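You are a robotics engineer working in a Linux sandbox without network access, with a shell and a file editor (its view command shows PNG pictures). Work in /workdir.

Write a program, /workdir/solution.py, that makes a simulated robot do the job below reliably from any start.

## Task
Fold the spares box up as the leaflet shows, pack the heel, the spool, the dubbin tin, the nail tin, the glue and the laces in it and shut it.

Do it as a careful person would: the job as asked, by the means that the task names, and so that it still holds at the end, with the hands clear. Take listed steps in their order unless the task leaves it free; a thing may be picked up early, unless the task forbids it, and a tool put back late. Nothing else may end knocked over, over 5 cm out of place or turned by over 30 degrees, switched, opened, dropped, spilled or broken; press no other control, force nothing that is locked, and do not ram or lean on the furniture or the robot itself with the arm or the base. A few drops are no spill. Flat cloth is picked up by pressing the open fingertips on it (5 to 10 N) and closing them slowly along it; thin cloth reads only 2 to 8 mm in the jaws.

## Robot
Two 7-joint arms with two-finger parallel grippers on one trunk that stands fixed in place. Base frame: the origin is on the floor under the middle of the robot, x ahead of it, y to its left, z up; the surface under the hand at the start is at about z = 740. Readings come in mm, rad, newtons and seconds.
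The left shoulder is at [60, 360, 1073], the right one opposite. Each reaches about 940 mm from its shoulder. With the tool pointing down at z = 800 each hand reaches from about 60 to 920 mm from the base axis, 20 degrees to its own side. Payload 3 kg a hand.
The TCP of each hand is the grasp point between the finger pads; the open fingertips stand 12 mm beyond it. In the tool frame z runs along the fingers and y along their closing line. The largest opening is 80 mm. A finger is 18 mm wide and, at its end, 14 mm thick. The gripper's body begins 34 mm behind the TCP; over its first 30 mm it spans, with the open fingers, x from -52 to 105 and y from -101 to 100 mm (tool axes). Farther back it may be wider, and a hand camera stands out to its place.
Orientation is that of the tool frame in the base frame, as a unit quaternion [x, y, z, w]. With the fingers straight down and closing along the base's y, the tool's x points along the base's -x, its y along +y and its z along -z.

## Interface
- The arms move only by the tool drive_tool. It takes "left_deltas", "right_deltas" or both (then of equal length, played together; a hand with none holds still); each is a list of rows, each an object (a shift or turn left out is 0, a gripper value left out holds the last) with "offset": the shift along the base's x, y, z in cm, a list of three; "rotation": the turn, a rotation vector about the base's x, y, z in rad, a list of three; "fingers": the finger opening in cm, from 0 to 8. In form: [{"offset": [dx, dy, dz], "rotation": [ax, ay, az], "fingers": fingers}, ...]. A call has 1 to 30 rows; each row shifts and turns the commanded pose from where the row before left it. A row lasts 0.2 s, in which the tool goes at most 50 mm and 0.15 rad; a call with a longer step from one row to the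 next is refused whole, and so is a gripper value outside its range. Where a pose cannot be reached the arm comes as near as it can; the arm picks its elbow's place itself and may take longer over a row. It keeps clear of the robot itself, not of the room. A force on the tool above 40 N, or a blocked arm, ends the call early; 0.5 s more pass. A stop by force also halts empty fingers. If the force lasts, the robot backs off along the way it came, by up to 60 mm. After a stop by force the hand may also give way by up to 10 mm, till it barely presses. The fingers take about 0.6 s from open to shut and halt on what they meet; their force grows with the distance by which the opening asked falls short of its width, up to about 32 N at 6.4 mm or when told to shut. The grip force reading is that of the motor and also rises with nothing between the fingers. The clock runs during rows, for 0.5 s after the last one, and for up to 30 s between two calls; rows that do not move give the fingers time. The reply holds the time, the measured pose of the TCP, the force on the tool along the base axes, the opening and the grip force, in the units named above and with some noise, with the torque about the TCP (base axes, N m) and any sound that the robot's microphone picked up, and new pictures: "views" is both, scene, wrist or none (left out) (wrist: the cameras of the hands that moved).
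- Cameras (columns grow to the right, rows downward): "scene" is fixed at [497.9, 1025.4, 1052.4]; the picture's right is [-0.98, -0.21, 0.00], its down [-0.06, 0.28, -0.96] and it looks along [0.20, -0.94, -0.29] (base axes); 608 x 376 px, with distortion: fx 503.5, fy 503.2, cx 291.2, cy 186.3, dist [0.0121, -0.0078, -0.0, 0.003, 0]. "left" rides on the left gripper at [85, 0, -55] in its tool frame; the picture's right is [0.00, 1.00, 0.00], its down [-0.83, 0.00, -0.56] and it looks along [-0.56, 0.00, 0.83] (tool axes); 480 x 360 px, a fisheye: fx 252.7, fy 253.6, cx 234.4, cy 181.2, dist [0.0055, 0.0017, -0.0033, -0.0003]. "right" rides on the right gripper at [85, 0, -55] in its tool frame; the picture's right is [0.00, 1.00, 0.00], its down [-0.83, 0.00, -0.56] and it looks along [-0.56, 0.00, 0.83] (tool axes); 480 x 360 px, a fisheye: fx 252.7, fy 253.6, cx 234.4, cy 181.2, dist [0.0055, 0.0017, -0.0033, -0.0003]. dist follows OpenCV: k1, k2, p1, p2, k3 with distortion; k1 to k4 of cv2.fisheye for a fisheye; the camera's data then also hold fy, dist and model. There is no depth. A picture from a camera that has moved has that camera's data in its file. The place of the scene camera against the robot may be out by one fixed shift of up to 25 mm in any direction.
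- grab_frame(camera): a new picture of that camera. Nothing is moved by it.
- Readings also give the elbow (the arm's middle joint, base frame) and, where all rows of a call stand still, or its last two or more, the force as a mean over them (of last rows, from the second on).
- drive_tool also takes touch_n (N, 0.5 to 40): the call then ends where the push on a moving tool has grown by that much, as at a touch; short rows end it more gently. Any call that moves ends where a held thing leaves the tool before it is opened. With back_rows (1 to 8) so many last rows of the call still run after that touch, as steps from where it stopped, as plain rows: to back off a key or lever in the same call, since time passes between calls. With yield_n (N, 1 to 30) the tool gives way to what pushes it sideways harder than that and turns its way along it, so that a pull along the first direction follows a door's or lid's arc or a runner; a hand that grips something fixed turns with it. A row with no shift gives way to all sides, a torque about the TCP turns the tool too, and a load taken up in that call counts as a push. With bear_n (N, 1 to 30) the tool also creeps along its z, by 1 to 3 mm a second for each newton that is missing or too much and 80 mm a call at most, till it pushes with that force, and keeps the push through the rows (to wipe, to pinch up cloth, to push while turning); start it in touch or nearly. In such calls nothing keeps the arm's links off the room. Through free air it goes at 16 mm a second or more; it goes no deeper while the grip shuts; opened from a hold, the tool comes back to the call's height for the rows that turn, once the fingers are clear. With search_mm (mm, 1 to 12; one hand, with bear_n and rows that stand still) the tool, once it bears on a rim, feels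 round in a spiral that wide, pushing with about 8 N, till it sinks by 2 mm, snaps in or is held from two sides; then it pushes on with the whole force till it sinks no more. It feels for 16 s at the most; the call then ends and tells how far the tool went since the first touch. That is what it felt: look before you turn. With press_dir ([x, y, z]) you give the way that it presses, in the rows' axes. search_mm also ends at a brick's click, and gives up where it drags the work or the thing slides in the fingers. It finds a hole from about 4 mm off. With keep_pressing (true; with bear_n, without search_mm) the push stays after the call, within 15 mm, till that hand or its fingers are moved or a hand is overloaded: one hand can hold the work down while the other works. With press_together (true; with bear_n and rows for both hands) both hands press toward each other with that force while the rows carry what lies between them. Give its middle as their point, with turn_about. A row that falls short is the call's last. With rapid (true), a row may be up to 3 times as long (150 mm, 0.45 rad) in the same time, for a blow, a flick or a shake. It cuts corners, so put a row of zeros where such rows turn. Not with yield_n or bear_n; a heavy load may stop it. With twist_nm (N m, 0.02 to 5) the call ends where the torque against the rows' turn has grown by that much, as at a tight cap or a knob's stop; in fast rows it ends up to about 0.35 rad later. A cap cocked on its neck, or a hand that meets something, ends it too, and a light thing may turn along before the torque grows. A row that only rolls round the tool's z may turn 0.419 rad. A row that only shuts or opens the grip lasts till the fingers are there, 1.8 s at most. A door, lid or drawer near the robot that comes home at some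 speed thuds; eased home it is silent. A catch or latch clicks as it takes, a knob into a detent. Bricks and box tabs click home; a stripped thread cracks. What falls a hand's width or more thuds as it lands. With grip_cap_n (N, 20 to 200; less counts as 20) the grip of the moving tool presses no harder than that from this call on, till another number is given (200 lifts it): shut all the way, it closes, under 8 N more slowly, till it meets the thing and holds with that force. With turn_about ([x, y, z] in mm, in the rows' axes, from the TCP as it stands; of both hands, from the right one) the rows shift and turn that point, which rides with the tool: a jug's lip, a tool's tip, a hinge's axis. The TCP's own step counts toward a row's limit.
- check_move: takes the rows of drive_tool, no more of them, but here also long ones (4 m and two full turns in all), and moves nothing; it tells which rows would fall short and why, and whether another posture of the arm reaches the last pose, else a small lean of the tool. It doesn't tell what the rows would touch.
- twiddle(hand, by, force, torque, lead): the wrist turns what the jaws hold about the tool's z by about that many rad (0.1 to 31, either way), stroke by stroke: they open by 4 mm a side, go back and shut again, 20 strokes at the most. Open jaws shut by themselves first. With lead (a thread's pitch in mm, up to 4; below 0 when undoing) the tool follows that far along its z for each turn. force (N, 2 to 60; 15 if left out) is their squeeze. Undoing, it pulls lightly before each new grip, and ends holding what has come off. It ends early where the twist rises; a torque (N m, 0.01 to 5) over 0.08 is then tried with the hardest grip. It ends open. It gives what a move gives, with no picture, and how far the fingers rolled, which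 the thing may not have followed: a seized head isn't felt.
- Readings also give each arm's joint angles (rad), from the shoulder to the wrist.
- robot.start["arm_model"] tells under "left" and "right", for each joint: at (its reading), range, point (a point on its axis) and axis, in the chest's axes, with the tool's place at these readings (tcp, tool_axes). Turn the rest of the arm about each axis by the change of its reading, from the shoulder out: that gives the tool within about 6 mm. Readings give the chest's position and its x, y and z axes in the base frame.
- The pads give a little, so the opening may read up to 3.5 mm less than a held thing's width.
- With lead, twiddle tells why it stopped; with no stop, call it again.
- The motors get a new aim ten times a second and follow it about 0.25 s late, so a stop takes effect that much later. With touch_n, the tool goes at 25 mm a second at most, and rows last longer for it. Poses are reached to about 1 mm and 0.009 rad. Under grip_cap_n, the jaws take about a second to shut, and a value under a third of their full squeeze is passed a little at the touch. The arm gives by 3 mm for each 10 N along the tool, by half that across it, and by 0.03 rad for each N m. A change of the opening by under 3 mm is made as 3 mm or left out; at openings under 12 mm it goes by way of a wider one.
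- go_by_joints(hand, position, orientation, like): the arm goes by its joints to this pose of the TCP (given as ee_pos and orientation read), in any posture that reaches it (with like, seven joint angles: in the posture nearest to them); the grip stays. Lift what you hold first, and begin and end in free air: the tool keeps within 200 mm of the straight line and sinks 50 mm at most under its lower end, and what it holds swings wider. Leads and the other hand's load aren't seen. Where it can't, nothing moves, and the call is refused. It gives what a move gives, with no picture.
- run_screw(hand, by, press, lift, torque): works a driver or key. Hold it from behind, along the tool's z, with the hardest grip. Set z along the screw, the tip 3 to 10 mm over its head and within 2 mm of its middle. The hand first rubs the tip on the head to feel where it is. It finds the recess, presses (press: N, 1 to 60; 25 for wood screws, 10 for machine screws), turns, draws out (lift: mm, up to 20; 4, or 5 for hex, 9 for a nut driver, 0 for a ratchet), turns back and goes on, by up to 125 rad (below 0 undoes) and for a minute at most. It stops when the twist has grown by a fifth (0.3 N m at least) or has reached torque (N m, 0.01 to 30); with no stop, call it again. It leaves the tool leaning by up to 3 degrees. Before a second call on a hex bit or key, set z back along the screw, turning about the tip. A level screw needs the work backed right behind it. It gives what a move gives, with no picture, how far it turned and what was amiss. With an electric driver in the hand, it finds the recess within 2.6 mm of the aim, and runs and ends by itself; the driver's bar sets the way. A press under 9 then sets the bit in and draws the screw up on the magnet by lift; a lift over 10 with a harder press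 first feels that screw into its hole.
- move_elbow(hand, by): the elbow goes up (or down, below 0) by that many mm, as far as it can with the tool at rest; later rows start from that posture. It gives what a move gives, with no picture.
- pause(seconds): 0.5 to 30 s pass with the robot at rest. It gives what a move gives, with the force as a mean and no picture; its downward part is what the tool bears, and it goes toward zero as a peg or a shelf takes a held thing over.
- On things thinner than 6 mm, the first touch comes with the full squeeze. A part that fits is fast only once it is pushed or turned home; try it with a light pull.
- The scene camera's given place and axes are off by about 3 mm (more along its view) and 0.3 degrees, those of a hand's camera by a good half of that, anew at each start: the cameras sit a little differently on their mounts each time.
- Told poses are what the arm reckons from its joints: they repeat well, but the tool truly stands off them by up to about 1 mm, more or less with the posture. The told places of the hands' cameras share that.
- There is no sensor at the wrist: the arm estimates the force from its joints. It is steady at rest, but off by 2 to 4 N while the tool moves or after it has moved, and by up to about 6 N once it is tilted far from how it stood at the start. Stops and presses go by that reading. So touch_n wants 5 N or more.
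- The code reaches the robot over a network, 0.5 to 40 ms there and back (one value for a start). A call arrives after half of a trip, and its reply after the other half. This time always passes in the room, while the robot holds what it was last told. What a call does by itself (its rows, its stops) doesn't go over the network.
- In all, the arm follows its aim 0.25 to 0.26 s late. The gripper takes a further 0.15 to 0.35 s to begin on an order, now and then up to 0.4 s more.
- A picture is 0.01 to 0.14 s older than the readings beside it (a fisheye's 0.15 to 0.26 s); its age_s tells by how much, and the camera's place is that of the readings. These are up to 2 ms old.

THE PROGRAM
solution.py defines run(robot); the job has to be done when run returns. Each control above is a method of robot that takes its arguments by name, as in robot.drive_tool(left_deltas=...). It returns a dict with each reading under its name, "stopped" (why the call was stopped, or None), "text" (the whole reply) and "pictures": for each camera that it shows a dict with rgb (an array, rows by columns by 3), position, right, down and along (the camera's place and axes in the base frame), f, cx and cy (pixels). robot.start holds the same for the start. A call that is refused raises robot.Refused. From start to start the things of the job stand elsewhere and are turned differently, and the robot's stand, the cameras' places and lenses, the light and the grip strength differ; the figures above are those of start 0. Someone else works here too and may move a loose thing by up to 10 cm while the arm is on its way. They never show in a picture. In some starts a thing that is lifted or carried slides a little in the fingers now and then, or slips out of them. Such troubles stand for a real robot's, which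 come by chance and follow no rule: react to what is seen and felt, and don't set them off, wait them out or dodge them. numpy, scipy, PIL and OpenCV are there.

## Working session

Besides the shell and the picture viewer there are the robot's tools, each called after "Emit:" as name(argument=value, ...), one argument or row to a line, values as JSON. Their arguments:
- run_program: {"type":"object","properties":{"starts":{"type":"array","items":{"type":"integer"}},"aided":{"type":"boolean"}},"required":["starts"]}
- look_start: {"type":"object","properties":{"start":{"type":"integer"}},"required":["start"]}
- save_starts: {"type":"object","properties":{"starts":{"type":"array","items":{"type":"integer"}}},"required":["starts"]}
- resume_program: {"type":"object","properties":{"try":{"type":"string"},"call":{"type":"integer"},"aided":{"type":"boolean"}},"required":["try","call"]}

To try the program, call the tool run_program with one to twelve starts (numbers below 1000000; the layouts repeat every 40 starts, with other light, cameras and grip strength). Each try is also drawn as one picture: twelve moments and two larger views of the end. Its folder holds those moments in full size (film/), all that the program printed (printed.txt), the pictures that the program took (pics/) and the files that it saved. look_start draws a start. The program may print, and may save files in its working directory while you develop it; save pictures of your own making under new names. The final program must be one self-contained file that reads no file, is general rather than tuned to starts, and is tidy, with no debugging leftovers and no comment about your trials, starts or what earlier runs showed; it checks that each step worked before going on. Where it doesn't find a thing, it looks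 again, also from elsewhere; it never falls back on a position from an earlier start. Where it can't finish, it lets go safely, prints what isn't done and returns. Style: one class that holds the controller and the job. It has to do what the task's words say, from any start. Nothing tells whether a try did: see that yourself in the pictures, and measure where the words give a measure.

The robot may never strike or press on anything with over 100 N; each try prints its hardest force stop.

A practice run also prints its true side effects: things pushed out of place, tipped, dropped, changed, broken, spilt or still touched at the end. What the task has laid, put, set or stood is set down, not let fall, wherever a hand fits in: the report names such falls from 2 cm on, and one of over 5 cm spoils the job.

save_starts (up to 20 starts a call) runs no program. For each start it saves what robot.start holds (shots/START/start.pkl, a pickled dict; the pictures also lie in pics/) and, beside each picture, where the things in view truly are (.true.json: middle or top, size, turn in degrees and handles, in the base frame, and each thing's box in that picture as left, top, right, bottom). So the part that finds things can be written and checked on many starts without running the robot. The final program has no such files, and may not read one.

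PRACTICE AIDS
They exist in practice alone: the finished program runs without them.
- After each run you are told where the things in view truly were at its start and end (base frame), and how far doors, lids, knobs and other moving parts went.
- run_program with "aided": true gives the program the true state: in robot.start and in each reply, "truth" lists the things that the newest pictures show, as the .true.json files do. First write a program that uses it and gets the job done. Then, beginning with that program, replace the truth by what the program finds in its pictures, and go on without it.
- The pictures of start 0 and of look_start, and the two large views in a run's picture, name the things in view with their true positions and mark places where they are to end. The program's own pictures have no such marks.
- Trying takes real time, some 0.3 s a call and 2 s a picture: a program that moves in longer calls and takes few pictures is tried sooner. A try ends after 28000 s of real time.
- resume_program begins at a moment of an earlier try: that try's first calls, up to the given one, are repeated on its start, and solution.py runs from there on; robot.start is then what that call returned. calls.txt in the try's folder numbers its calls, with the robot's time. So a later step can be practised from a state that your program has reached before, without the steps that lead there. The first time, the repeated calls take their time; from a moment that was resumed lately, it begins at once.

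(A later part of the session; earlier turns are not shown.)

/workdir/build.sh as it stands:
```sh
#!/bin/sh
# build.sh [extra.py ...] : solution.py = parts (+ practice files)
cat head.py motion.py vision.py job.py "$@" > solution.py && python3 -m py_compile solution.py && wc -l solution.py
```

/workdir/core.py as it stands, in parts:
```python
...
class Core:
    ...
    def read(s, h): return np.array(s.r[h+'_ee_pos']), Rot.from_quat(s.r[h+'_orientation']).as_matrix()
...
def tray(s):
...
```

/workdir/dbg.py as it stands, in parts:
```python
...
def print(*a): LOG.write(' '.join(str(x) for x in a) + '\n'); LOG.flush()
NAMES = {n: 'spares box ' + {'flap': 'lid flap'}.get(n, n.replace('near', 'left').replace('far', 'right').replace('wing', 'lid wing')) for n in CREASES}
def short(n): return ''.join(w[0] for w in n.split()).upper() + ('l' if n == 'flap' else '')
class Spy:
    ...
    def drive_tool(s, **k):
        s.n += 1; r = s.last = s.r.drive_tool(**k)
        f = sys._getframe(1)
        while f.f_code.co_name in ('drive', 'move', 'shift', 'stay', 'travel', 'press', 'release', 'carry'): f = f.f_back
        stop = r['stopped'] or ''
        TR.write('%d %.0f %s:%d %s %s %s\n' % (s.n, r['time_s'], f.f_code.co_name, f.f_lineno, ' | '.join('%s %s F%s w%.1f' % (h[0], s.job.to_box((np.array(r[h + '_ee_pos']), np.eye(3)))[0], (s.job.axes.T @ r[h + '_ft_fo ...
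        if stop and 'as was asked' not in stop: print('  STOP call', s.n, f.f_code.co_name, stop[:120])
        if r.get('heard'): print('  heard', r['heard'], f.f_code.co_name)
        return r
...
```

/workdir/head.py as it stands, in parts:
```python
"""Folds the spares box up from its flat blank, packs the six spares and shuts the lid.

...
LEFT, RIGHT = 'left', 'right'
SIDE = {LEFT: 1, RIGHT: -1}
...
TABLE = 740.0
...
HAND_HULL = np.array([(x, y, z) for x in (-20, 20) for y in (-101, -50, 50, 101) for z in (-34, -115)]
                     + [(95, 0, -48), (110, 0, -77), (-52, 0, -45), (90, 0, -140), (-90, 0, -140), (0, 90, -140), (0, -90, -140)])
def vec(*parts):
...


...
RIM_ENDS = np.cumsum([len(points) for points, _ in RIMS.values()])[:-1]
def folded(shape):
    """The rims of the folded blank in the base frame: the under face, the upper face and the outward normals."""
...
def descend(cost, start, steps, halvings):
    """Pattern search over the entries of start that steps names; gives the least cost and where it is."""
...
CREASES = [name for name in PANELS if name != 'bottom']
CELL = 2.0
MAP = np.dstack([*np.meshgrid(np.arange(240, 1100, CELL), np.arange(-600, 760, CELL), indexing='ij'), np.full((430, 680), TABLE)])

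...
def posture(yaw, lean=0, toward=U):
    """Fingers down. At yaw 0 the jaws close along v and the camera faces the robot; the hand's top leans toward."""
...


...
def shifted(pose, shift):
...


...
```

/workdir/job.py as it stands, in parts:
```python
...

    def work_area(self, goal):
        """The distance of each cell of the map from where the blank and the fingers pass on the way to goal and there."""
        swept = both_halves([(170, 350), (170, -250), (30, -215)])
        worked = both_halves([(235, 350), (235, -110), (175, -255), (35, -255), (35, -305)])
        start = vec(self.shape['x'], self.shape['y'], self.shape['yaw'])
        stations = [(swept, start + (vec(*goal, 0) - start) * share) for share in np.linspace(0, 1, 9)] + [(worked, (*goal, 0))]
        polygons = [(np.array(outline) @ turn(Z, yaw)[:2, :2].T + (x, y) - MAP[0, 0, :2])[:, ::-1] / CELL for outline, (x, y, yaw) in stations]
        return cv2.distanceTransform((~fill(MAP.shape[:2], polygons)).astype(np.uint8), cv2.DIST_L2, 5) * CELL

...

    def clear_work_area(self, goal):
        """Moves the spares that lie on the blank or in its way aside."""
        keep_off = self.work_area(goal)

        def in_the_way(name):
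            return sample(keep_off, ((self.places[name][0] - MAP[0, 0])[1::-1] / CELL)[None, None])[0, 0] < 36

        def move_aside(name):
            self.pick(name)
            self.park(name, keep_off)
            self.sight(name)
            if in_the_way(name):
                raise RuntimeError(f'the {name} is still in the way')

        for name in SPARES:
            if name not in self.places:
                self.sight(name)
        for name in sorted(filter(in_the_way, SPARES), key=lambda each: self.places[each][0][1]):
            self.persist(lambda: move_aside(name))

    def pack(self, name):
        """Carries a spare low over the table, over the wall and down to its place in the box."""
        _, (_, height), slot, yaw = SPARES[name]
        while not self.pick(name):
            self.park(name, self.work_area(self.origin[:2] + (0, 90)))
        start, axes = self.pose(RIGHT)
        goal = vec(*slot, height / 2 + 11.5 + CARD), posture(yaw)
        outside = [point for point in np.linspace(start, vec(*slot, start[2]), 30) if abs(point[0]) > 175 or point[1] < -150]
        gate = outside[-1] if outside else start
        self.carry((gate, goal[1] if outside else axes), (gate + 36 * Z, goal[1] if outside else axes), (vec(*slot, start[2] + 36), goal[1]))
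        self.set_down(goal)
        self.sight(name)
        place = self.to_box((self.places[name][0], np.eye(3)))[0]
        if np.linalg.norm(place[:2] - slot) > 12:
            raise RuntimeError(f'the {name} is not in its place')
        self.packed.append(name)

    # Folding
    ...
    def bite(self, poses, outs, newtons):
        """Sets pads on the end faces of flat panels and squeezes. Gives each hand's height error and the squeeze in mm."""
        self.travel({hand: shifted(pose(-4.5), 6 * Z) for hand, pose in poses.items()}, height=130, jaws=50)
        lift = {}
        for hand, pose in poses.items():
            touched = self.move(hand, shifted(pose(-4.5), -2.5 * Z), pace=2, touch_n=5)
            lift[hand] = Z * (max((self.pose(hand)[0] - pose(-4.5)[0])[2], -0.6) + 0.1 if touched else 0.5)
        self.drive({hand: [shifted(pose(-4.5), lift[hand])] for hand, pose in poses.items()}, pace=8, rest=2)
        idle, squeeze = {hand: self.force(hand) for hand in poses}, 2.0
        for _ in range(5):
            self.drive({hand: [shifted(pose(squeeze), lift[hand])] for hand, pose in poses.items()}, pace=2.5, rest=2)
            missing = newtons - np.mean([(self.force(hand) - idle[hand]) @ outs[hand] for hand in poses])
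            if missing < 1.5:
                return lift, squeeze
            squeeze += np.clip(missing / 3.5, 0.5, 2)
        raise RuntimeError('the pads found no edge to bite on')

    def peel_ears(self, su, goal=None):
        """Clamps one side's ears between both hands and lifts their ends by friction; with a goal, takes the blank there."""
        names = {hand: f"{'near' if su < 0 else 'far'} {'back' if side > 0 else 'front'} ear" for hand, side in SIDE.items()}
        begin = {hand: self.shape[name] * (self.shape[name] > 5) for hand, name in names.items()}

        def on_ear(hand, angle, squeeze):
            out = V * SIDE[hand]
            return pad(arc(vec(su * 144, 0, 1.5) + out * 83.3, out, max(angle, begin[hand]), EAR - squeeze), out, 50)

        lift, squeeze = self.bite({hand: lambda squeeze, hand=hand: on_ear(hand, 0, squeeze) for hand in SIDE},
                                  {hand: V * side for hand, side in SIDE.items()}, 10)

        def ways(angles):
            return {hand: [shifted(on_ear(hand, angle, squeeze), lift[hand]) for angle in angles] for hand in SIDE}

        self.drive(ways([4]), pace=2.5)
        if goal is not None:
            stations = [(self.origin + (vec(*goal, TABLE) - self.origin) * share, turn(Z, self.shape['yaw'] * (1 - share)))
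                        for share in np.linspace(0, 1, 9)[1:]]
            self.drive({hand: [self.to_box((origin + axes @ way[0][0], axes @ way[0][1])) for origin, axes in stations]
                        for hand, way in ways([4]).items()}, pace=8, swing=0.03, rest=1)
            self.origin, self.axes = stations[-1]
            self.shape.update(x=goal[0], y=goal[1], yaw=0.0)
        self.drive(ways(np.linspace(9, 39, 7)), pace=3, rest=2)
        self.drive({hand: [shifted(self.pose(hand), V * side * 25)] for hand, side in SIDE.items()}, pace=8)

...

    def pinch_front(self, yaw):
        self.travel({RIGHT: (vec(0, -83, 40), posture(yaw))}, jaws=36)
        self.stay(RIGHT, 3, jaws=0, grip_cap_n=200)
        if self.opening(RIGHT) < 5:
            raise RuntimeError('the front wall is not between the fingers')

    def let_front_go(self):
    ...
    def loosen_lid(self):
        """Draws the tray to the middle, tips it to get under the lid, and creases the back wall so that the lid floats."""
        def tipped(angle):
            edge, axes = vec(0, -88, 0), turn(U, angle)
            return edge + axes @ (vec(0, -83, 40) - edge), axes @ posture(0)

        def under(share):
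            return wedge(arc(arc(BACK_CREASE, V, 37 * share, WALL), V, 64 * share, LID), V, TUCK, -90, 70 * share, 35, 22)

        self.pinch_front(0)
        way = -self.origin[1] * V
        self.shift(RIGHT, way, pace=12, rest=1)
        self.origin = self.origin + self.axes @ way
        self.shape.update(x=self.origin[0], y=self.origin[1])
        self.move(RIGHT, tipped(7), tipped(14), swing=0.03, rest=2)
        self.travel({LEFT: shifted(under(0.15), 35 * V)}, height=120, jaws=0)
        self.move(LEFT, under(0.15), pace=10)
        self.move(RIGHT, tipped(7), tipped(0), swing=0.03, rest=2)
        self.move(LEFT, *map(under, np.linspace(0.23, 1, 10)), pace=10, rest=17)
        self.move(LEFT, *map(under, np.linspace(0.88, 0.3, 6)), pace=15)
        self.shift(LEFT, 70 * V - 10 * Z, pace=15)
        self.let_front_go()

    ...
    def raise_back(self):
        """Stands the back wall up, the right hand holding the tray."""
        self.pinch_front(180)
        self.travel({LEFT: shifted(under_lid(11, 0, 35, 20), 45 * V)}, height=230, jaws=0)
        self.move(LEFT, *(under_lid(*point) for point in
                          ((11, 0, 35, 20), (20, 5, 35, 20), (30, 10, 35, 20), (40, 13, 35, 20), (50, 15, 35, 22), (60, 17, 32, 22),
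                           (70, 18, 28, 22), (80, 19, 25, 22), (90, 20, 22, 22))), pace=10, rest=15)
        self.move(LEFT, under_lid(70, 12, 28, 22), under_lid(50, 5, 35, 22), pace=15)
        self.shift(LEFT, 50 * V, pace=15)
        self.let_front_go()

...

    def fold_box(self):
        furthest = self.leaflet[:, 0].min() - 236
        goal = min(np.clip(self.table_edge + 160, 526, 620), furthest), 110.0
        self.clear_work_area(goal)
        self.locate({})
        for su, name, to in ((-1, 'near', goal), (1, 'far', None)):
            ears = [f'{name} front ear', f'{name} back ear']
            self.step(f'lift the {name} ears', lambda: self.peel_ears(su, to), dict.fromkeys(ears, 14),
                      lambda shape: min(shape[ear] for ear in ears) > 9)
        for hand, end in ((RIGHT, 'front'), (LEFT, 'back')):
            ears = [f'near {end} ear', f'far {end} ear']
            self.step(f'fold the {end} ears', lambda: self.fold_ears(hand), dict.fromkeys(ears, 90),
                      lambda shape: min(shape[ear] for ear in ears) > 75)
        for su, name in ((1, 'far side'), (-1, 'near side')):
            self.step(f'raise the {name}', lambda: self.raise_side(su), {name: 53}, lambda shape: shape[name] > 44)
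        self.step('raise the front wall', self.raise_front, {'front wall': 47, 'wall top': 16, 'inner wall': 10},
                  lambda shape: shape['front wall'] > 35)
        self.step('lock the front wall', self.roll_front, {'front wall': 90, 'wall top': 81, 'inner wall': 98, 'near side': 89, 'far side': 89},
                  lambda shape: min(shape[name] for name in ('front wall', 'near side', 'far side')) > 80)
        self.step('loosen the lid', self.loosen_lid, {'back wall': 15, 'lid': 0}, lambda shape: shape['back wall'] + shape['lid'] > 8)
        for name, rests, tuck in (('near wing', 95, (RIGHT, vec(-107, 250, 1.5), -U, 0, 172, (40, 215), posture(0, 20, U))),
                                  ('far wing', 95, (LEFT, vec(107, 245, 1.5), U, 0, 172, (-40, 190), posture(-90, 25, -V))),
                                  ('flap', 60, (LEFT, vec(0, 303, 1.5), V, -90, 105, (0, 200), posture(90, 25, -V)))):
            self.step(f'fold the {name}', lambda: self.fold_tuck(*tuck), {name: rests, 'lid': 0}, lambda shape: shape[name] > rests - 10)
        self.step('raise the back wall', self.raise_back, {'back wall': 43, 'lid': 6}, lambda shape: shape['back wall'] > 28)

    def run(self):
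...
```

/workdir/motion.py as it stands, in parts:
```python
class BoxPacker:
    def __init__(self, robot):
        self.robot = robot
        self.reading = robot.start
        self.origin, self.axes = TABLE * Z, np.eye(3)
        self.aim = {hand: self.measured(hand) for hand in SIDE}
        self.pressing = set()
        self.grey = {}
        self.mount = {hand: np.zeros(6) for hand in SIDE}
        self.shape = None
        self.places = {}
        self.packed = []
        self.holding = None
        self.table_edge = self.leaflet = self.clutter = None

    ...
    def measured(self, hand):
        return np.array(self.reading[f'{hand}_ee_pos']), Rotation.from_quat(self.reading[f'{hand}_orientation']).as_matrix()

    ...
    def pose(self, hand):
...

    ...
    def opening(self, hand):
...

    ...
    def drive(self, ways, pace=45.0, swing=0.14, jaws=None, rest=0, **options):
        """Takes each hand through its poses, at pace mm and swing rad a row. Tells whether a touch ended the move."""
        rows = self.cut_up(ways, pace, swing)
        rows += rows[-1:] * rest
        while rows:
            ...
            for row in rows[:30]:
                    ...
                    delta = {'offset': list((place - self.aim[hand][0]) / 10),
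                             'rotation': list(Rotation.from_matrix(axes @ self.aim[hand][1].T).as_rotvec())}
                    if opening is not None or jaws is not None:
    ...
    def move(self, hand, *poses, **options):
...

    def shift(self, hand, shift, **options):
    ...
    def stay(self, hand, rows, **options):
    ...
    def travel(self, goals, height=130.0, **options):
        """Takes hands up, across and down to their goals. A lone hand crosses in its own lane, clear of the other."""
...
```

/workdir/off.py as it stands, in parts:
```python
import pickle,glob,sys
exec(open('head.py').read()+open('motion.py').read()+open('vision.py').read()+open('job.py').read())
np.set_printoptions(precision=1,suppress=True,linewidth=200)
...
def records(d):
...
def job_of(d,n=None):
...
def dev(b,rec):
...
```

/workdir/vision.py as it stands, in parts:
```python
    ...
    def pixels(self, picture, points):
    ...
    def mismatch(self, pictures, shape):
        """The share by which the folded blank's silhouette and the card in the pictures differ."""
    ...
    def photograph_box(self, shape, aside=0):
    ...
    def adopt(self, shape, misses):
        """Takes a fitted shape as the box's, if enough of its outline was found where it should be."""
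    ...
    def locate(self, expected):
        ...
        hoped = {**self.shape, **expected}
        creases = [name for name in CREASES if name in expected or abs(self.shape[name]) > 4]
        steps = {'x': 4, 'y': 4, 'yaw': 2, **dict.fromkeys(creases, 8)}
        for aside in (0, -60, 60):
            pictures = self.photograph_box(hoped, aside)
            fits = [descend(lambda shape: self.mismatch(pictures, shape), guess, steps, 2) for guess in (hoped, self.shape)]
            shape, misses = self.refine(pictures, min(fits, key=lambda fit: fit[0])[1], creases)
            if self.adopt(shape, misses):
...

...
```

View /workdir/runs/056_start30/film.png

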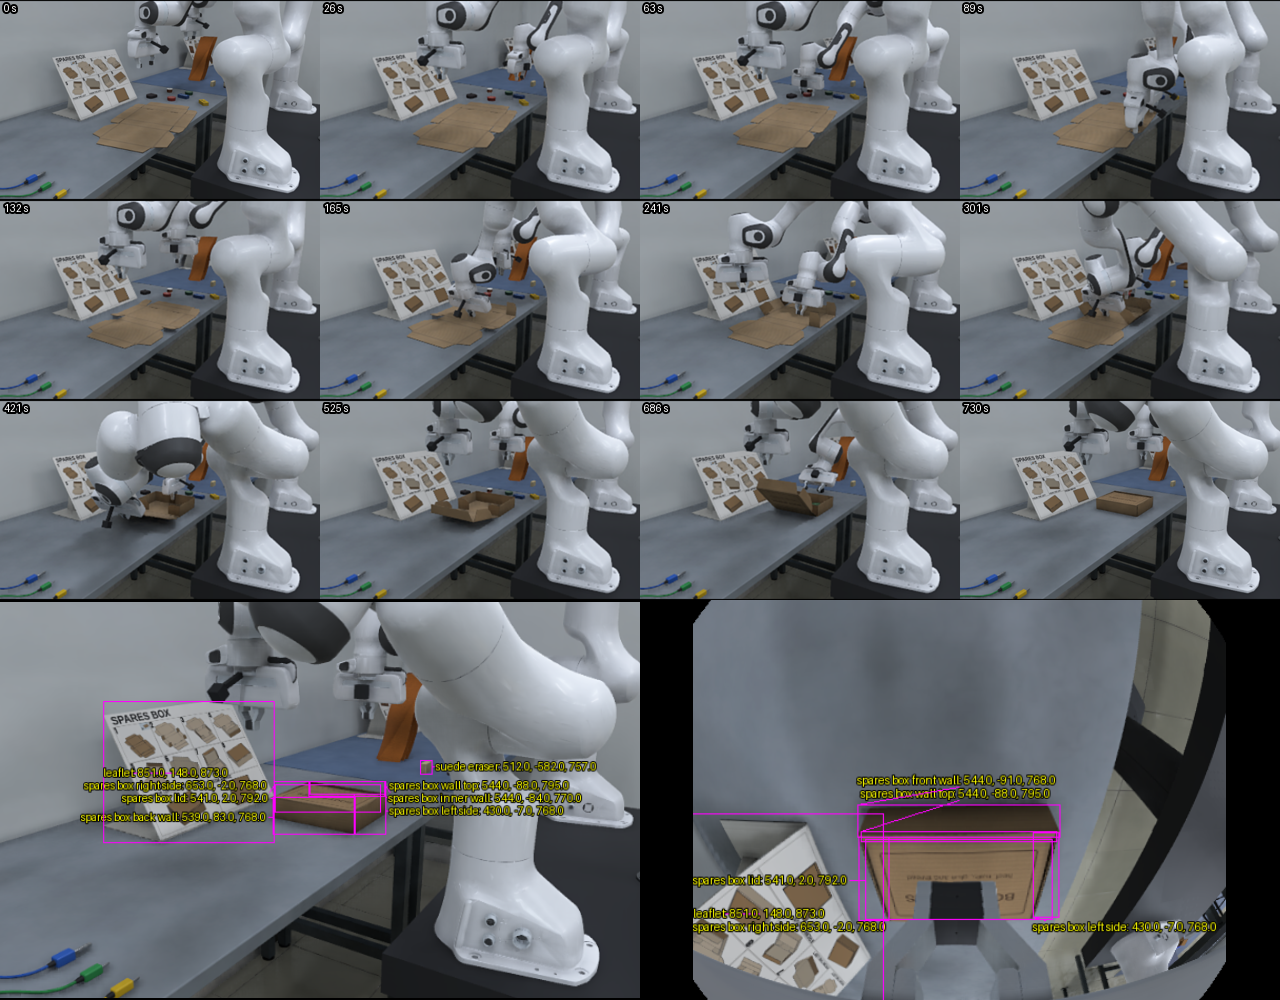

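```bash
cd /workdir && sed -n '/^23 /,/^47 /p' runs/056_start20/trace.txt | cut -c1-200; echo; sed -n '/^62 /,/^72 /p' runs/056_start30/trace.txt | cut -c1-200
```

```text
23 34 bite:804 l [-145.4  124.2   22. ] F[ 1. -0. -0.] w50.0 | r [-144.8 -124.8   22.2] F[-0. -3. -1.] w50.3  
24 36 bite:807 l [-145.1  124.2   15. ] F[0. 0. 0.] w50.0 stopped in row 5 (left hand): the force on the tool changed by as much as was asked; the c 
25 37 bite:807 r [-144.4 -124.9   13.5] F[ 1. -2. -1.] w50.3  
26 38 bite:809 l [-143.8  123.6   15.1] F[1. 1. 0.] w50.0 | r [-144.7 -125.1   16.1] F[ 0. -1. -2.] w50.3  
27 40 bite:812 l [-143.7  117.9   15.3] F[1. 4. 1.] w50.3 | r [-144.4 -119.5   16.2] F[ 0. -5. -2.] w50.7  
28 41 bite:812 l [-143.7  117.3   15.4] F[1. 6. 1.] w50.7 | r [-144.  -119.5   15.8] F[ 0. -8. -1.] w51.1  
29 42 bite:812 l [-143.5  116.9   15.5] F[1. 9. 1.] w51.1 | r [-143.9 -119.4   15.8] F[ 0. -9. -1.] w51.1  
30 43 bite:812 l [-143.2  117.    15.5] F[ 1. 10.  1.] w51.1 | r [-144.  -119.    15.8] F[  1. -11.  -1.] w51.4  
31 44 peel_ears:834 l [-143.4  116.7   19.4] F[ 1.  9. -0.] w51.1 | r [-144.1 -118.6   19.3] F[  1. -10.  -1.] w51.4  
32 46 peel_ears:838 l [-183.7   92.9   18.8] F[-1. 10.  0.] w51.1 | r [-150.1 -140.    19.9] F[  4. -12.  -1.] w51.4  
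33 50 peel_ears:842 l [-143.3  101.2   49. ] F[1. 1. 1.] w50.0 | r [-144.7 -102.3   50.4] F[ 2. -2. -2.] w50.3  
34 51 peel_ears:843 l [-143.7  125.7   49.1] F[ 0.  0. -1.] w50.0 | r [-144.7 -127.8   50.2] F[ 0. -2. -1.] w50.3  
35 56 photograph:483 l [-20.3 240.2 230.1] F[2. 2. 0.] w0.0 | r [ -21.1 -201.1  230.8] F[ 1. -1. -3.] w0.0  
38 60 bite:804 l [-144.5  123.2   22. ] F[ 0.  1. -0.] w50.0 | r [-145.  -123.2   22.9] F[ 0. -2. -1.] w49.6  
39 61 bite:807 l [-144.   123.6   13.7] F[2. 0. 0.] w50.0  
40 63 bite:807 r [-144.9 -123.4   13.9] F[ 1. -1. -1.] w49.6  
41 64 bite:809 l [-143.9  123.2   16. ] F[-1.  0. -1.] w50.0 | r [-144.9 -123.5   16.7] F[ 0. -1. -2.] w49.6  
42 65 bite:812 l [-143.6  117.3   16.4] F[0. 1. 0.] w50.0 | r [-145.2 -116.9   17.2] F[-0. -2. -2.] w49.6  
43 66 bite:812 l [-144.2  115.3   16.4] F[1. 1. 1.] w50.0 | r [-144.6 -115.    17.3] F[ 0. -2. -2.] w49.6  
44 68 bite:812 l [-143.7  114.4   16.3] F[0. 2. 0.] w50.3 | r [-144.9 -113.4   17. ] F[ 1. -4. -1.] w49.6  
45 69 bite:812 l [-143.9  112.    16.3] F[1. 2. 0.] w50.3 | r [-144.6 -111.1   17.2] F[-1. -4. -1.] w49.6  
46 70 bite:812 l [-144.2  110.1   16.5] F[2. 3. 1.] w50.3 | r [-144.6 -109.2   17.4] F[ 1. -4. -2.] w49.6  
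47 71 withdraw:368 l [-143.8  109.1   16.3] F[ 2. -0.  0.] w62.2  

62 89 bite:804 l [-143.7  123.9   21.8] F[ 0. -0. -1.] w50.2 | r [-143.5 -123.1   20.8] F[ 0. -1.  0.] w49.6  
63 91 bite:807 l [-143.6  124.2   15.5] F[ 0. -1. -0.] w50.2 stopped in row 5 (left hand): the force on the tool changed by as much as was asked; the c 
64 92 bite:807 r [-143.7 -123.2   15.4] F[-0. -1.  2.] w49.6 stopped in row 5 (right hand): the force on the tool changed by as much as was asked; the  
65 94 bite:809 l [-144.8  123.6   15.5] F[ 0. -1. -3.] w50.2 | r [-143.7 -123.2   15.4] F[-0. -1.  2.] w49.6  
66 95 bite:812 l [-144.4  118.2   15.4] F[ 1.  4. -1.] w50.8 | r [-144.1 -118.7   15.6] F[-1. -4.  1.] w50.2  
67 96 bite:812 l [-144.5  117.9   15.4] F[ 0.  8. -0.] w51.6 | r [-144.1 -118.1   15.6] F[-1. -9.  2.] w50.8  
68 97 peel_ears:834 l [-144.   117.9   19.3] F[ 0.  5. -1.] w51.6 | r [-143.8 -117.8   19.2] F[ 0. -9.  1.] w50.8  
69 100 peel_ears:838 l [-115.2  126.5   19.3] F[ 1.  8. -2.] w51.4 | r [-159.  -104.9   18.7] F[-2. -9.  1.] w50.8  
70 103 peel_ears:842 l [-144.4  105.    51.7] F[-1.  7.  3.] w51.4 | r [-143.9 -105.2   52.1] F[ -1. -10.   4.] w50.8  
71 104 peel_ears:843 l [-144.5  127.4   51. ] F[-1. -1. -0.] w50.2 | r [-144.5 -127.1   50.8] F[-1. -0.  1.] w49.6  
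72 109 photograph:483 l [ -0.3 239.3 230.1] F[ 1. -2. -1.] w0.0 | r [   0.4 -199.7  230.1] F[-1.  0.  1.] w0.0  
```

```bash
cd /workdir && cat > t9.py <<'E'
exec(open('off.py').read())
# t9.py run n1,n2 : pictures with fitted outline
d=sys.argv[1]; out=[]
for n in map(int,sys.argv[2].split(',')):
    b=job_of(d,n); row=[]
    for r in [r for r in records(d) if n-2<r[0]<=n]:
        p=dev(b,r); im=p['rgb'].copy(); im2=im.copy(); im2[p['card']&p['clear']]=(255,200,0); im2[~p['clear']]//=3
        for part in np.split(b.pixels(p,folded(b.shape)[1]),RIM_ENDS): cv2.polylines(im2,[part.astype(np.int32)],True,(0,0,255),1)
        row+=[im[:300,60:420],im2[:300,60:420]]
    out.append(np.hstack(row))
cv2.imwrite('v/a.png',np.vstack(out)[...,::-1])
E
python3 t9.py runs/056_start30 264,276,357,377
```

```text
(no output)
```

View /workdir/v/a.png

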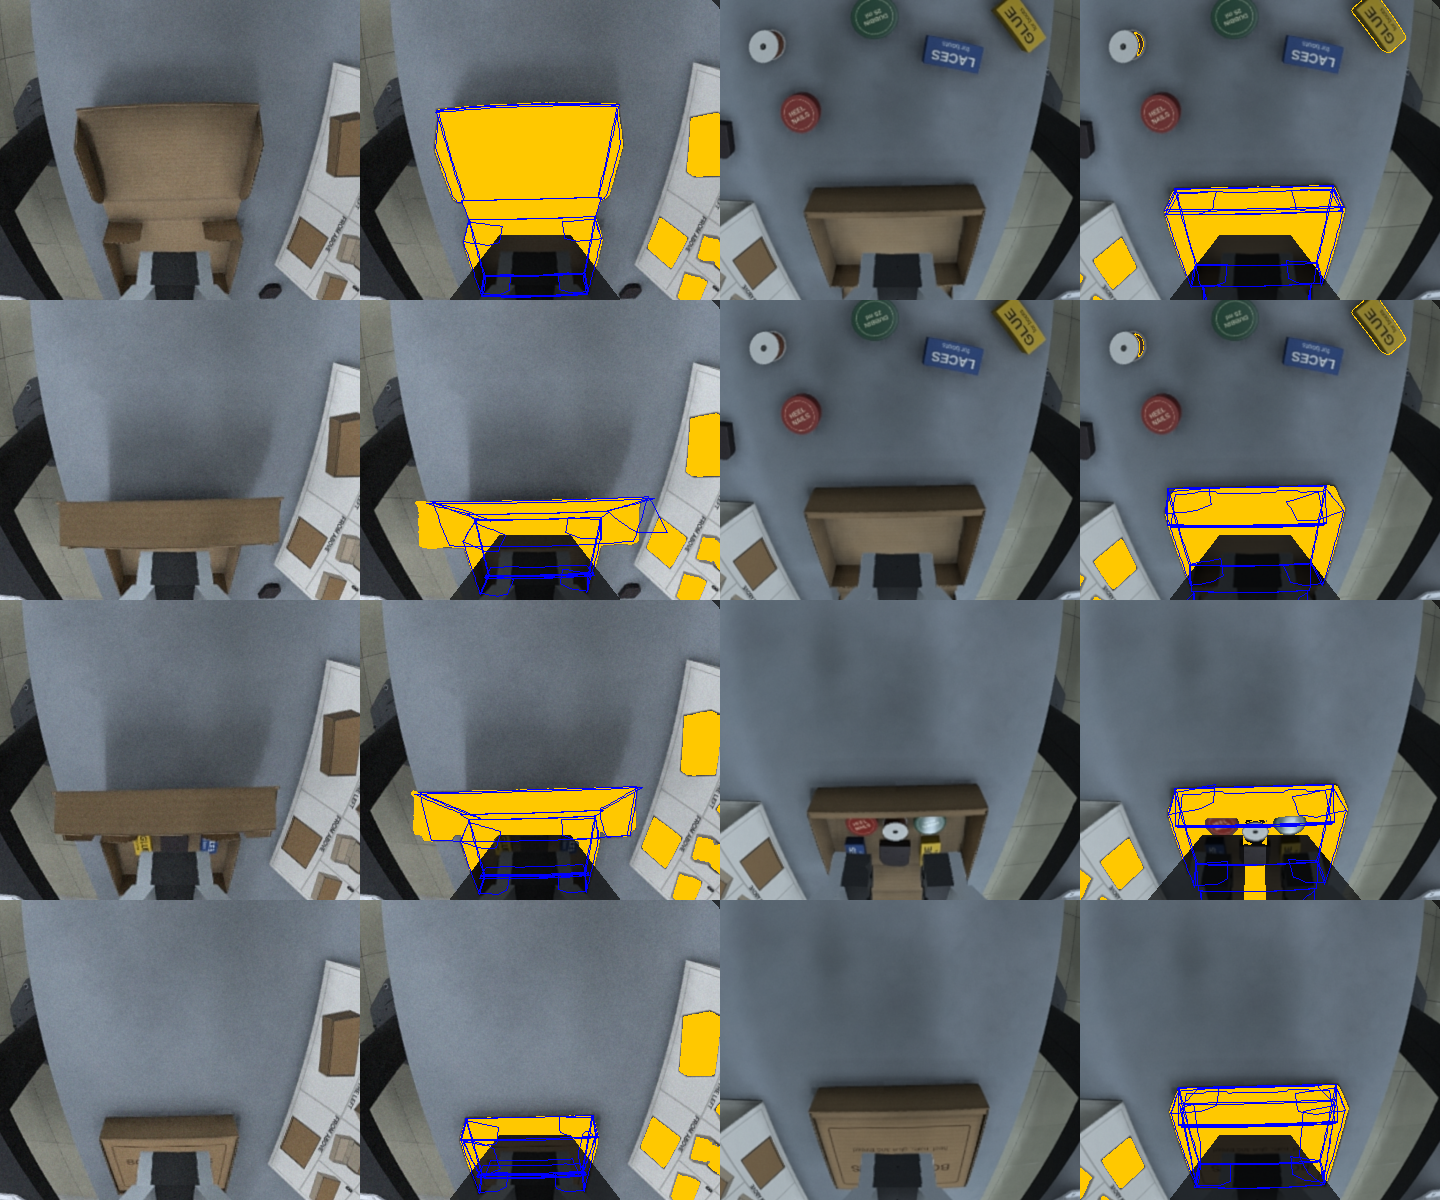

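```bash
cd /workdir && cat > mock.py <<'E'
# reach of every step at a given work place (no physics)
exec(open('off.py').read())
SH={LEFT:vec(60,360,1073),RIGHT:vec(60,-360,1073)}
def wrist(hand,p,a):
    d=p-210*a[:,2]-SH[hand]; ax=d@a[:,2]; return np.hypot(ax,np.linalg.norm(d-ax*a[:,2])-88)
class Mock:
    Refused=KeyError
    def __init__(s):
        s.p={LEFT:(vec(600,327,1007),posture(0)),RIGHT:(vec(478,-200,1000),posture(0))}; s.w={LEFT:80,RIGHT:80}; s.start=s.reply(); s.far={}; s.xmax={}; s.rows=0
    def reply(s):
        r={'stopped':None}
        for h in SIDE: r.update({h+'_ee_pos':s.p[h][0],h+'_orientation':Rotation.from_matrix(s.p[h][1]).as_quat(),h+'_ft_force':np.zeros(3),h+'_width':max(s.w[h],9)})
        return r
    def drive_tool(s,**k):
        for h in SIDE:
            for d in k.get(h+'_deltas',[]):
                s.p[h]=s.p[h][0]+10*np.array(d['offset']),Rotation.from_rotvec(d['rotation']).as_matrix()@s.p[h][1]
                if 'fingers' in d: s.w[h]=d['fingers']*10
                key=(s.what,h[0]); s.far[key]=max(s.far.get(key,0),wrist(h,*s.p[h]))
                hull=s.p[h][0]+np.vstack([HAND_HULL,[(9,11,12),(-9,11,12),(9,-11,12),(-9,-11,12)]])@s.p[h][1].T
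                s.xmax[key]=max(s.xmax.get(key,0),(hull[:,0]-0.5*(hull[:,2]-TABLE)).max())
        return s.reply()
class M(BoxPacker):
    def locate(s,e):
        s.robot.what='look'; s.shape.update(e); s.photograph_box(s.shape); s.adopt(s.shape,np.zeros(100))
    def develop(s,*a): pass
    def clear_work_area(s,*a): pass
    def bite(s,poses,outs,n):
        s.travel({h:p(2) for h,p in poses.items()}); return {h:0*Z for h in poses},2
    def step(s,what,action,expected,done):
        s.robot.what=what; action(); s.locate(expected)
Mock.grab_frame=lambda s,**k:None
for edge,leaf,x in eval(sys.argv[1]):
    r=Mock(); b=M(r); b.table_edge=edge; b.leaflet=np.array([(leaf,400),(leaf,0)],np.float32); b.adopt(dict(dict.fromkeys(CREASES,0.),x=x,y=150,yaw=0),np.zeros(100))
    b.fold_box(); b.step('shut',b.shut,{},0)
    print(edge,leaf,b.origin,{k[0]+' '+k[1]:int(v) for k,v in r.far.items() if v>675},'LEAF',{k[0]+' '+k[1]:int(leaf-v) for k,v in r.xmax.items() if leaf-v<40})
E
python3 mock.py "[(498,895,645),(410,800,600),(350,756,512),(252,678,475)]"
```

```text
498 895 [620.   0. 740.] {'look l': 722, 'look r': 695, 'lift the far ears r': 702, 'fold the front ears r': 707, 'raise the far side l': 752, 'fold the far wing l': 761} LEAF {'raise the far side l': 28, 'fold the far wing l': 8}
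410 800 [564.   0. 740.] {'raise the far side l': 698, 'fold the far wing l': 705} LEAF {'fold the front ears r': 25, 'fold the back ears l': 25, 'raise the far side l': -10, 'fold the far wing l': -30}
350 756 [520.   0. 740.] {} LEAF {'fold the front ears r': 25, 'fold the back ears l': 25, 'raise the far side l': -10, 'fold the far wing l': -30}
252 678 [442.   0. 740.] {} LEAF {'fold the front ears r': 25, 'fold the back ears l': 25, 'raise the far side l': -10, 'fold the far wing l': -30}
```

```bash
cd /workdir && python3 - <<'E'
def sub(f,*pairs):
    s=open(f).read()
    for a,b in pairs:
        assert s.count(a)==1,(f,a,s.count(a)); s=s.replace(a,b)
    open(f,'w').write(s)
open('ed.py','w').write('''def sub(f,*pairs):
    s=open(f).read()
    for a,b in pairs:
        assert s.count(a)==1,(f,a,s.count(a)); s=s.replace(a,b)
    open(f,'w').write(s)
''')
sub('motion.py',("        self.shape = None\n","        self.shape = None\n        self.settled = set()\n"),("        self.packed = []\n",""))
sub('vision.py',("""        creases = [name for name in CREASES if name in expected or abs(self.shape[name]) > 4]
""","""        creases = [name for name in CREASES if name in expected or abs(self.shape[name]) > 4 and name not in self.settled]
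"""),
("""            fits = [descend(lambda shape: self.mismatch(pictures, shape), guess, steps, 2) for guess in (hoped, self.shape)]
""","""            fits = [descend(lambda shape: self.mismatch(pictures, shape) + 1e-4 * sum(abs(shape[name] - guess[name]) for name in creases),
                            guess, steps, 2) for guess in (hoped, self.shape)]
"""))
sub('head.py',("CELL = 2.0\n","""TRAY = {'front wall': 90, 'wall top': 80, 'inner wall': 99, 'near side': 89, 'far side': 89,
        'near front ear': 90, 'far front ear': 90, 'near back ear': 93, 'far back ear': 93}
CELL = 2.0
"""))
sub('job.py',("        self.packed.append(name)\n",""),
("""            touched = self.move(hand, shifted(pose(-4.5), -2.5 * Z), pace=2, touch_n=5)
            lift[hand] = Z * (max((self.pose(hand)[0] - pose(-4.5)[0])[2], -0.6) + 0.1 if touched else 0.5)
""","""            on_table = self.move(hand, shifted(pose(-4.5), -4 * Z), pace=2, touch_n=5)
            lift[hand] = Z * (max((self.pose(hand)[0] - pose(-4.5)[0])[2], -0.6) + 0.1 if on_table else -2.0)
"""),
("""    def peel_ears(self, su, goal=None):
        \"\"\"Clamps one side's ears between both hands and lifts their ends by friction; with a goal, takes the blank there.\"\"\"""",
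"""    def peel_ears(self, su, goal):
        \"\"\"Clamps one side's ears between both hands, takes the blank to goal and lifts the ears' ends by friction.\"\"\""""),
("        if goal is not None:\n","        if np.linalg.norm(self.origin[:2] - goal) > 5 or abs(self.shape['yaw']) > 2:\n"),
("""    def work_area(self, goal):
        \"\"\"The distance of each cell of the map from where the blank and the fingers pass on the way to goal and there.\"\"\"""",
"""    def work_area(self, *goals):
        \"\"\"The distance of each cell of the map from where the blank and the fingers pass on the way to goals and at the last.\"\"\""""),
("""        start = vec(self.shape['x'], self.shape['y'], self.shape['yaw'])
        stations = [(swept, start + (vec(*goal, 0) - start) * share) for share in np.linspace(0, 1, 9)] + [(worked, (*goal, 0))]
""","""        stops = [(self.shape['x'], self.shape['y'], self.shape['yaw'])] + [(*goal, 0) for goal in goals]
        stations = [(swept, station) for leg in zip(stops, stops[1:]) for station in np.linspace(*leg, 9)] + [(worked, stops[-1])]
"""),
("""    def clear_work_area(self, goal):""","""    def clear_work_area(self, goals):"""),
("keep_off = self.work_area(goal)","keep_off = self.work_area(*goals)"),
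("""    def pinch_front(self, yaw):
        self.travel({RIGHT: (vec(0, -83, 40), posture(yaw))}, jaws=36)
        self.stay(RIGHT, 3, jaws=0, grip_cap_n=200)
        if self.opening(RIGHT) < 5:
            raise RuntimeError('the front wall is not between the fingers')
""","""    def pinch_front(self, yaw, goal):
        \"\"\"Takes the tray by its front wall and slides it to goal.\"\"\"
        self.travel({RIGHT: (vec(0, -83, 40), posture(yaw))}, jaws=36)
        self.stay(RIGHT, 3, jaws=0, grip_cap_n=200)
        if self.opening(RIGHT) < 5:
            raise RuntimeError('the front wall is not between the fingers')
        self.shift(RIGHT, self.axes.T @ (vec(*goal, TABLE) - self.origin), pace=12, rest=1)
        self.origin = vec(*goal, TABLE)
        self.shape.update(x=goal[0], y=goal[1])
"""),
("""        self.pinch_front(0)
        way = -self.origin[1] * V
        self.shift(RIGHT, way, pace=12, rest=1)
        self.origin = self.origin + self.axes @ way
        self.shape.update(x=self.origin[0], y=self.origin[1])
""","""        self.pinch_front(0, (self.work_place()[0], 0))
"""),
("""        \"\"\"Stands the back wall up, the right hand holding the tray.\"\"\"
        self.pinch_front(180)
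""","""        \"\"\"Slides the tray well onto the table and stands the back wall up, the right hand holding the tray.\"\"\"
        self.pinch_front(180, (max(self.origin[0], self.table_edge + 135), 0))
"""),
("""    def fold_box(self):
        furthest = self.leaflet[:, 0].min() - 236
        goal = min(np.clip(self.table_edge + 160, 526, 620), furthest), 110.0
        self.clear_work_area(goal)
        self.locate({})
        for su, name, to in ((-1, 'near', goal), (1, 'far', None)):
            ears = [f'{name} front ear', f'{name} back ear']
            self.step(f'lift the {name} ears', lambda: self.peel_ears(su, to), dict.fromkeys(ears, 14),
""","""    def work_place(self):
        \"\"\"Where the box is folded: both arms reach all its panels there, clear of the leaflet.\"\"\"
        return min(np.clip(self.table_edge + 160, 526, 560), self.leaflet[:, 0].min() - 240), 110.0

    def fold_box(self):
        x, y = self.work_place()
        backed = max(x, self.table_edge + 152)
        goals = (backed, y - 1.2 * max(backed - 606, 0)), (x, y)
        self.clear_work_area(goals)
        self.locate({})
        for su, name, goal in zip((-1, 1), ('near', 'far'), goals):
            ears = [f'{name} front ear', f'{name} back ear']
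            self.step(f'lift the {name} ears', lambda: self.peel_ears(su, goal), dict.fromkeys(ears, 14),
"""),
("""        self.step('lock the front wall', self.roll_front, {'front wall': 90, 'wall top': 81, 'inner wall': 98, 'near side': 89, 'far side': 89},
                  lambda shape: min(shape[name] for name in ('front wall', 'near side', 'far side')) > 80)
""","""        self.step('lock the front wall', self.roll_front, TRAY,
                  lambda shape: min(shape[name] for name in ('front wall', 'near side', 'far side')) > 80)
        self.shape.update(TRAY)
        self.settled.update(TRAY)
"""),
("""lambda shape: shape[name] > rests - 10)
""","""lambda shape: shape[name] > rests - 10)
            self.settled.add(name)
"""))
E
cat > t10.py <<'E'
exec(open('off.py').read())
# re-fit: t10.py run n expected-dict
d=sys.argv[1]
for n,e in eval(sys.argv[2]):
    b=job_of(d,n-1); b.shape.update(TRAY,**{'near wing':96,'far wing':96,'flap':62}); b.settled=set(TRAY)|{'near wing','far wing','flap'}
    P=[dev(b,r) for r in records(d) if n-2<r[0]<=n]; T=P[-1]['T']; b.photograph_box=lambda *a:P
    if n>300: b.shape.update({'back wall':38,'lid':5,'x':T['spares box']['centre'][0]-3})
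    b.locate(e); s=b.shape
    print(n,vec(s['x'],s['y'])-T['spares box']['centre'][:2],'%.1f'%(s['yaw']-T['spares box']['yaw']),{k:(round(s[k],1),T['spares box '+k.replace('flap','lid flap')]['now']) for k in ('back wall','lid','flap')})
E
python3 t10.py runs/056_start30 "[(276,{'back wall':43,'lid':6}),(357,{}),(377,{'back wall':88,'lid':93,'flap':86})]"; python3 mock.py "[(498,895,645),(448,840,645),(410,800,600)]"
```

```text
276 [ 0.3 -0.8] 0.2 {'back wall': (np.float64(40.3), 0.0), 'lid': (np.float64(3.8), 5.7), 'flap': (62, 59.6)}
357 [ 0.1 -0.7] 0.4 {'back wall': (np.float64(36.5), 37.1), 'lid': (np.float64(6.0), 5.2), 'flap': (62, 59.6)}
377 [ 0.7 -0.8] 0.5 {'back wall': (np.float64(88.0), 37.1), 'lid': (np.float64(93.0), 93.9), 'flap': (np.float64(86.0), 85.9)}
498 895 [633.   0. 740.] {'lift the far ears r': 708, 'raise the far side l': 694, 'fold the far wing l': 702} LEAF {}
448 840 [583.   0. 740.] {'lift the far ears r': 683, 'raise the far side l': 694, 'fold the far wing l': 702} LEAF {'raise the far side l': 33, 'fold the far wing l': 13}
410 800 [560.   0. 740.] {'raise the far side l': 696, 'fold the far wing l': 702} LEAF {'fold the front ears r': 27, 'fold the back ears l': 27, 'raise the far side l': -8, 'fold the far wing l': -26}
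```

```bash
cd /workdir && sed -i 's/y - 1.2 \* max(backed/y - 1.5 * max(backed/' job.py && ./build.sh dbg.py; cat > sm.sh <<'E'
#!/bin/sh
# sm.sh run : what went off plan in each start
for d in runs/$1_*; do echo "== $d"; python3 - $d <<'P'
import sys,re
L=open(sys.argv[1]+'/log.txt').read().split('\n'); last=None; out=[]
for i,l in enumerate(L):
    if l.startswith('STEP'): last=l
    m=re.search(r'err (\S+) (\S+) (\S+) n',l)
    s=re.search(r'spot.*err \[\s*(\S+)\s+(\S+?)\s*\]',l)
    bad=(l and not l.startswith(('STEP','edge','  heard click','The box is','END')) and not m and not s) or 'REJECT' in l or (m and max(abs(float(x)) for x in m.groups())>3) or (s and not l.startswith('  6 ') and max(abs(float(x)) for x in s.groups())>5)
    if m and i+1<len(L) and not L[i+1].startswith(('STEP','edge','The box')) and 'spot' not in L[i+1]: bad=True
    if bad:
        if last: out.append(last); last=None
        out.append(l[:170])
    if l.startswith(('edge',)): out.append(l[:22])
    if l.startswith(('The box is','END')): out.append(l)
print('\n'.join(out[:28]+out[28:][-3:]))
P
done; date
E
chmod +x sm.sh
```

```text
1151 solution.py
```

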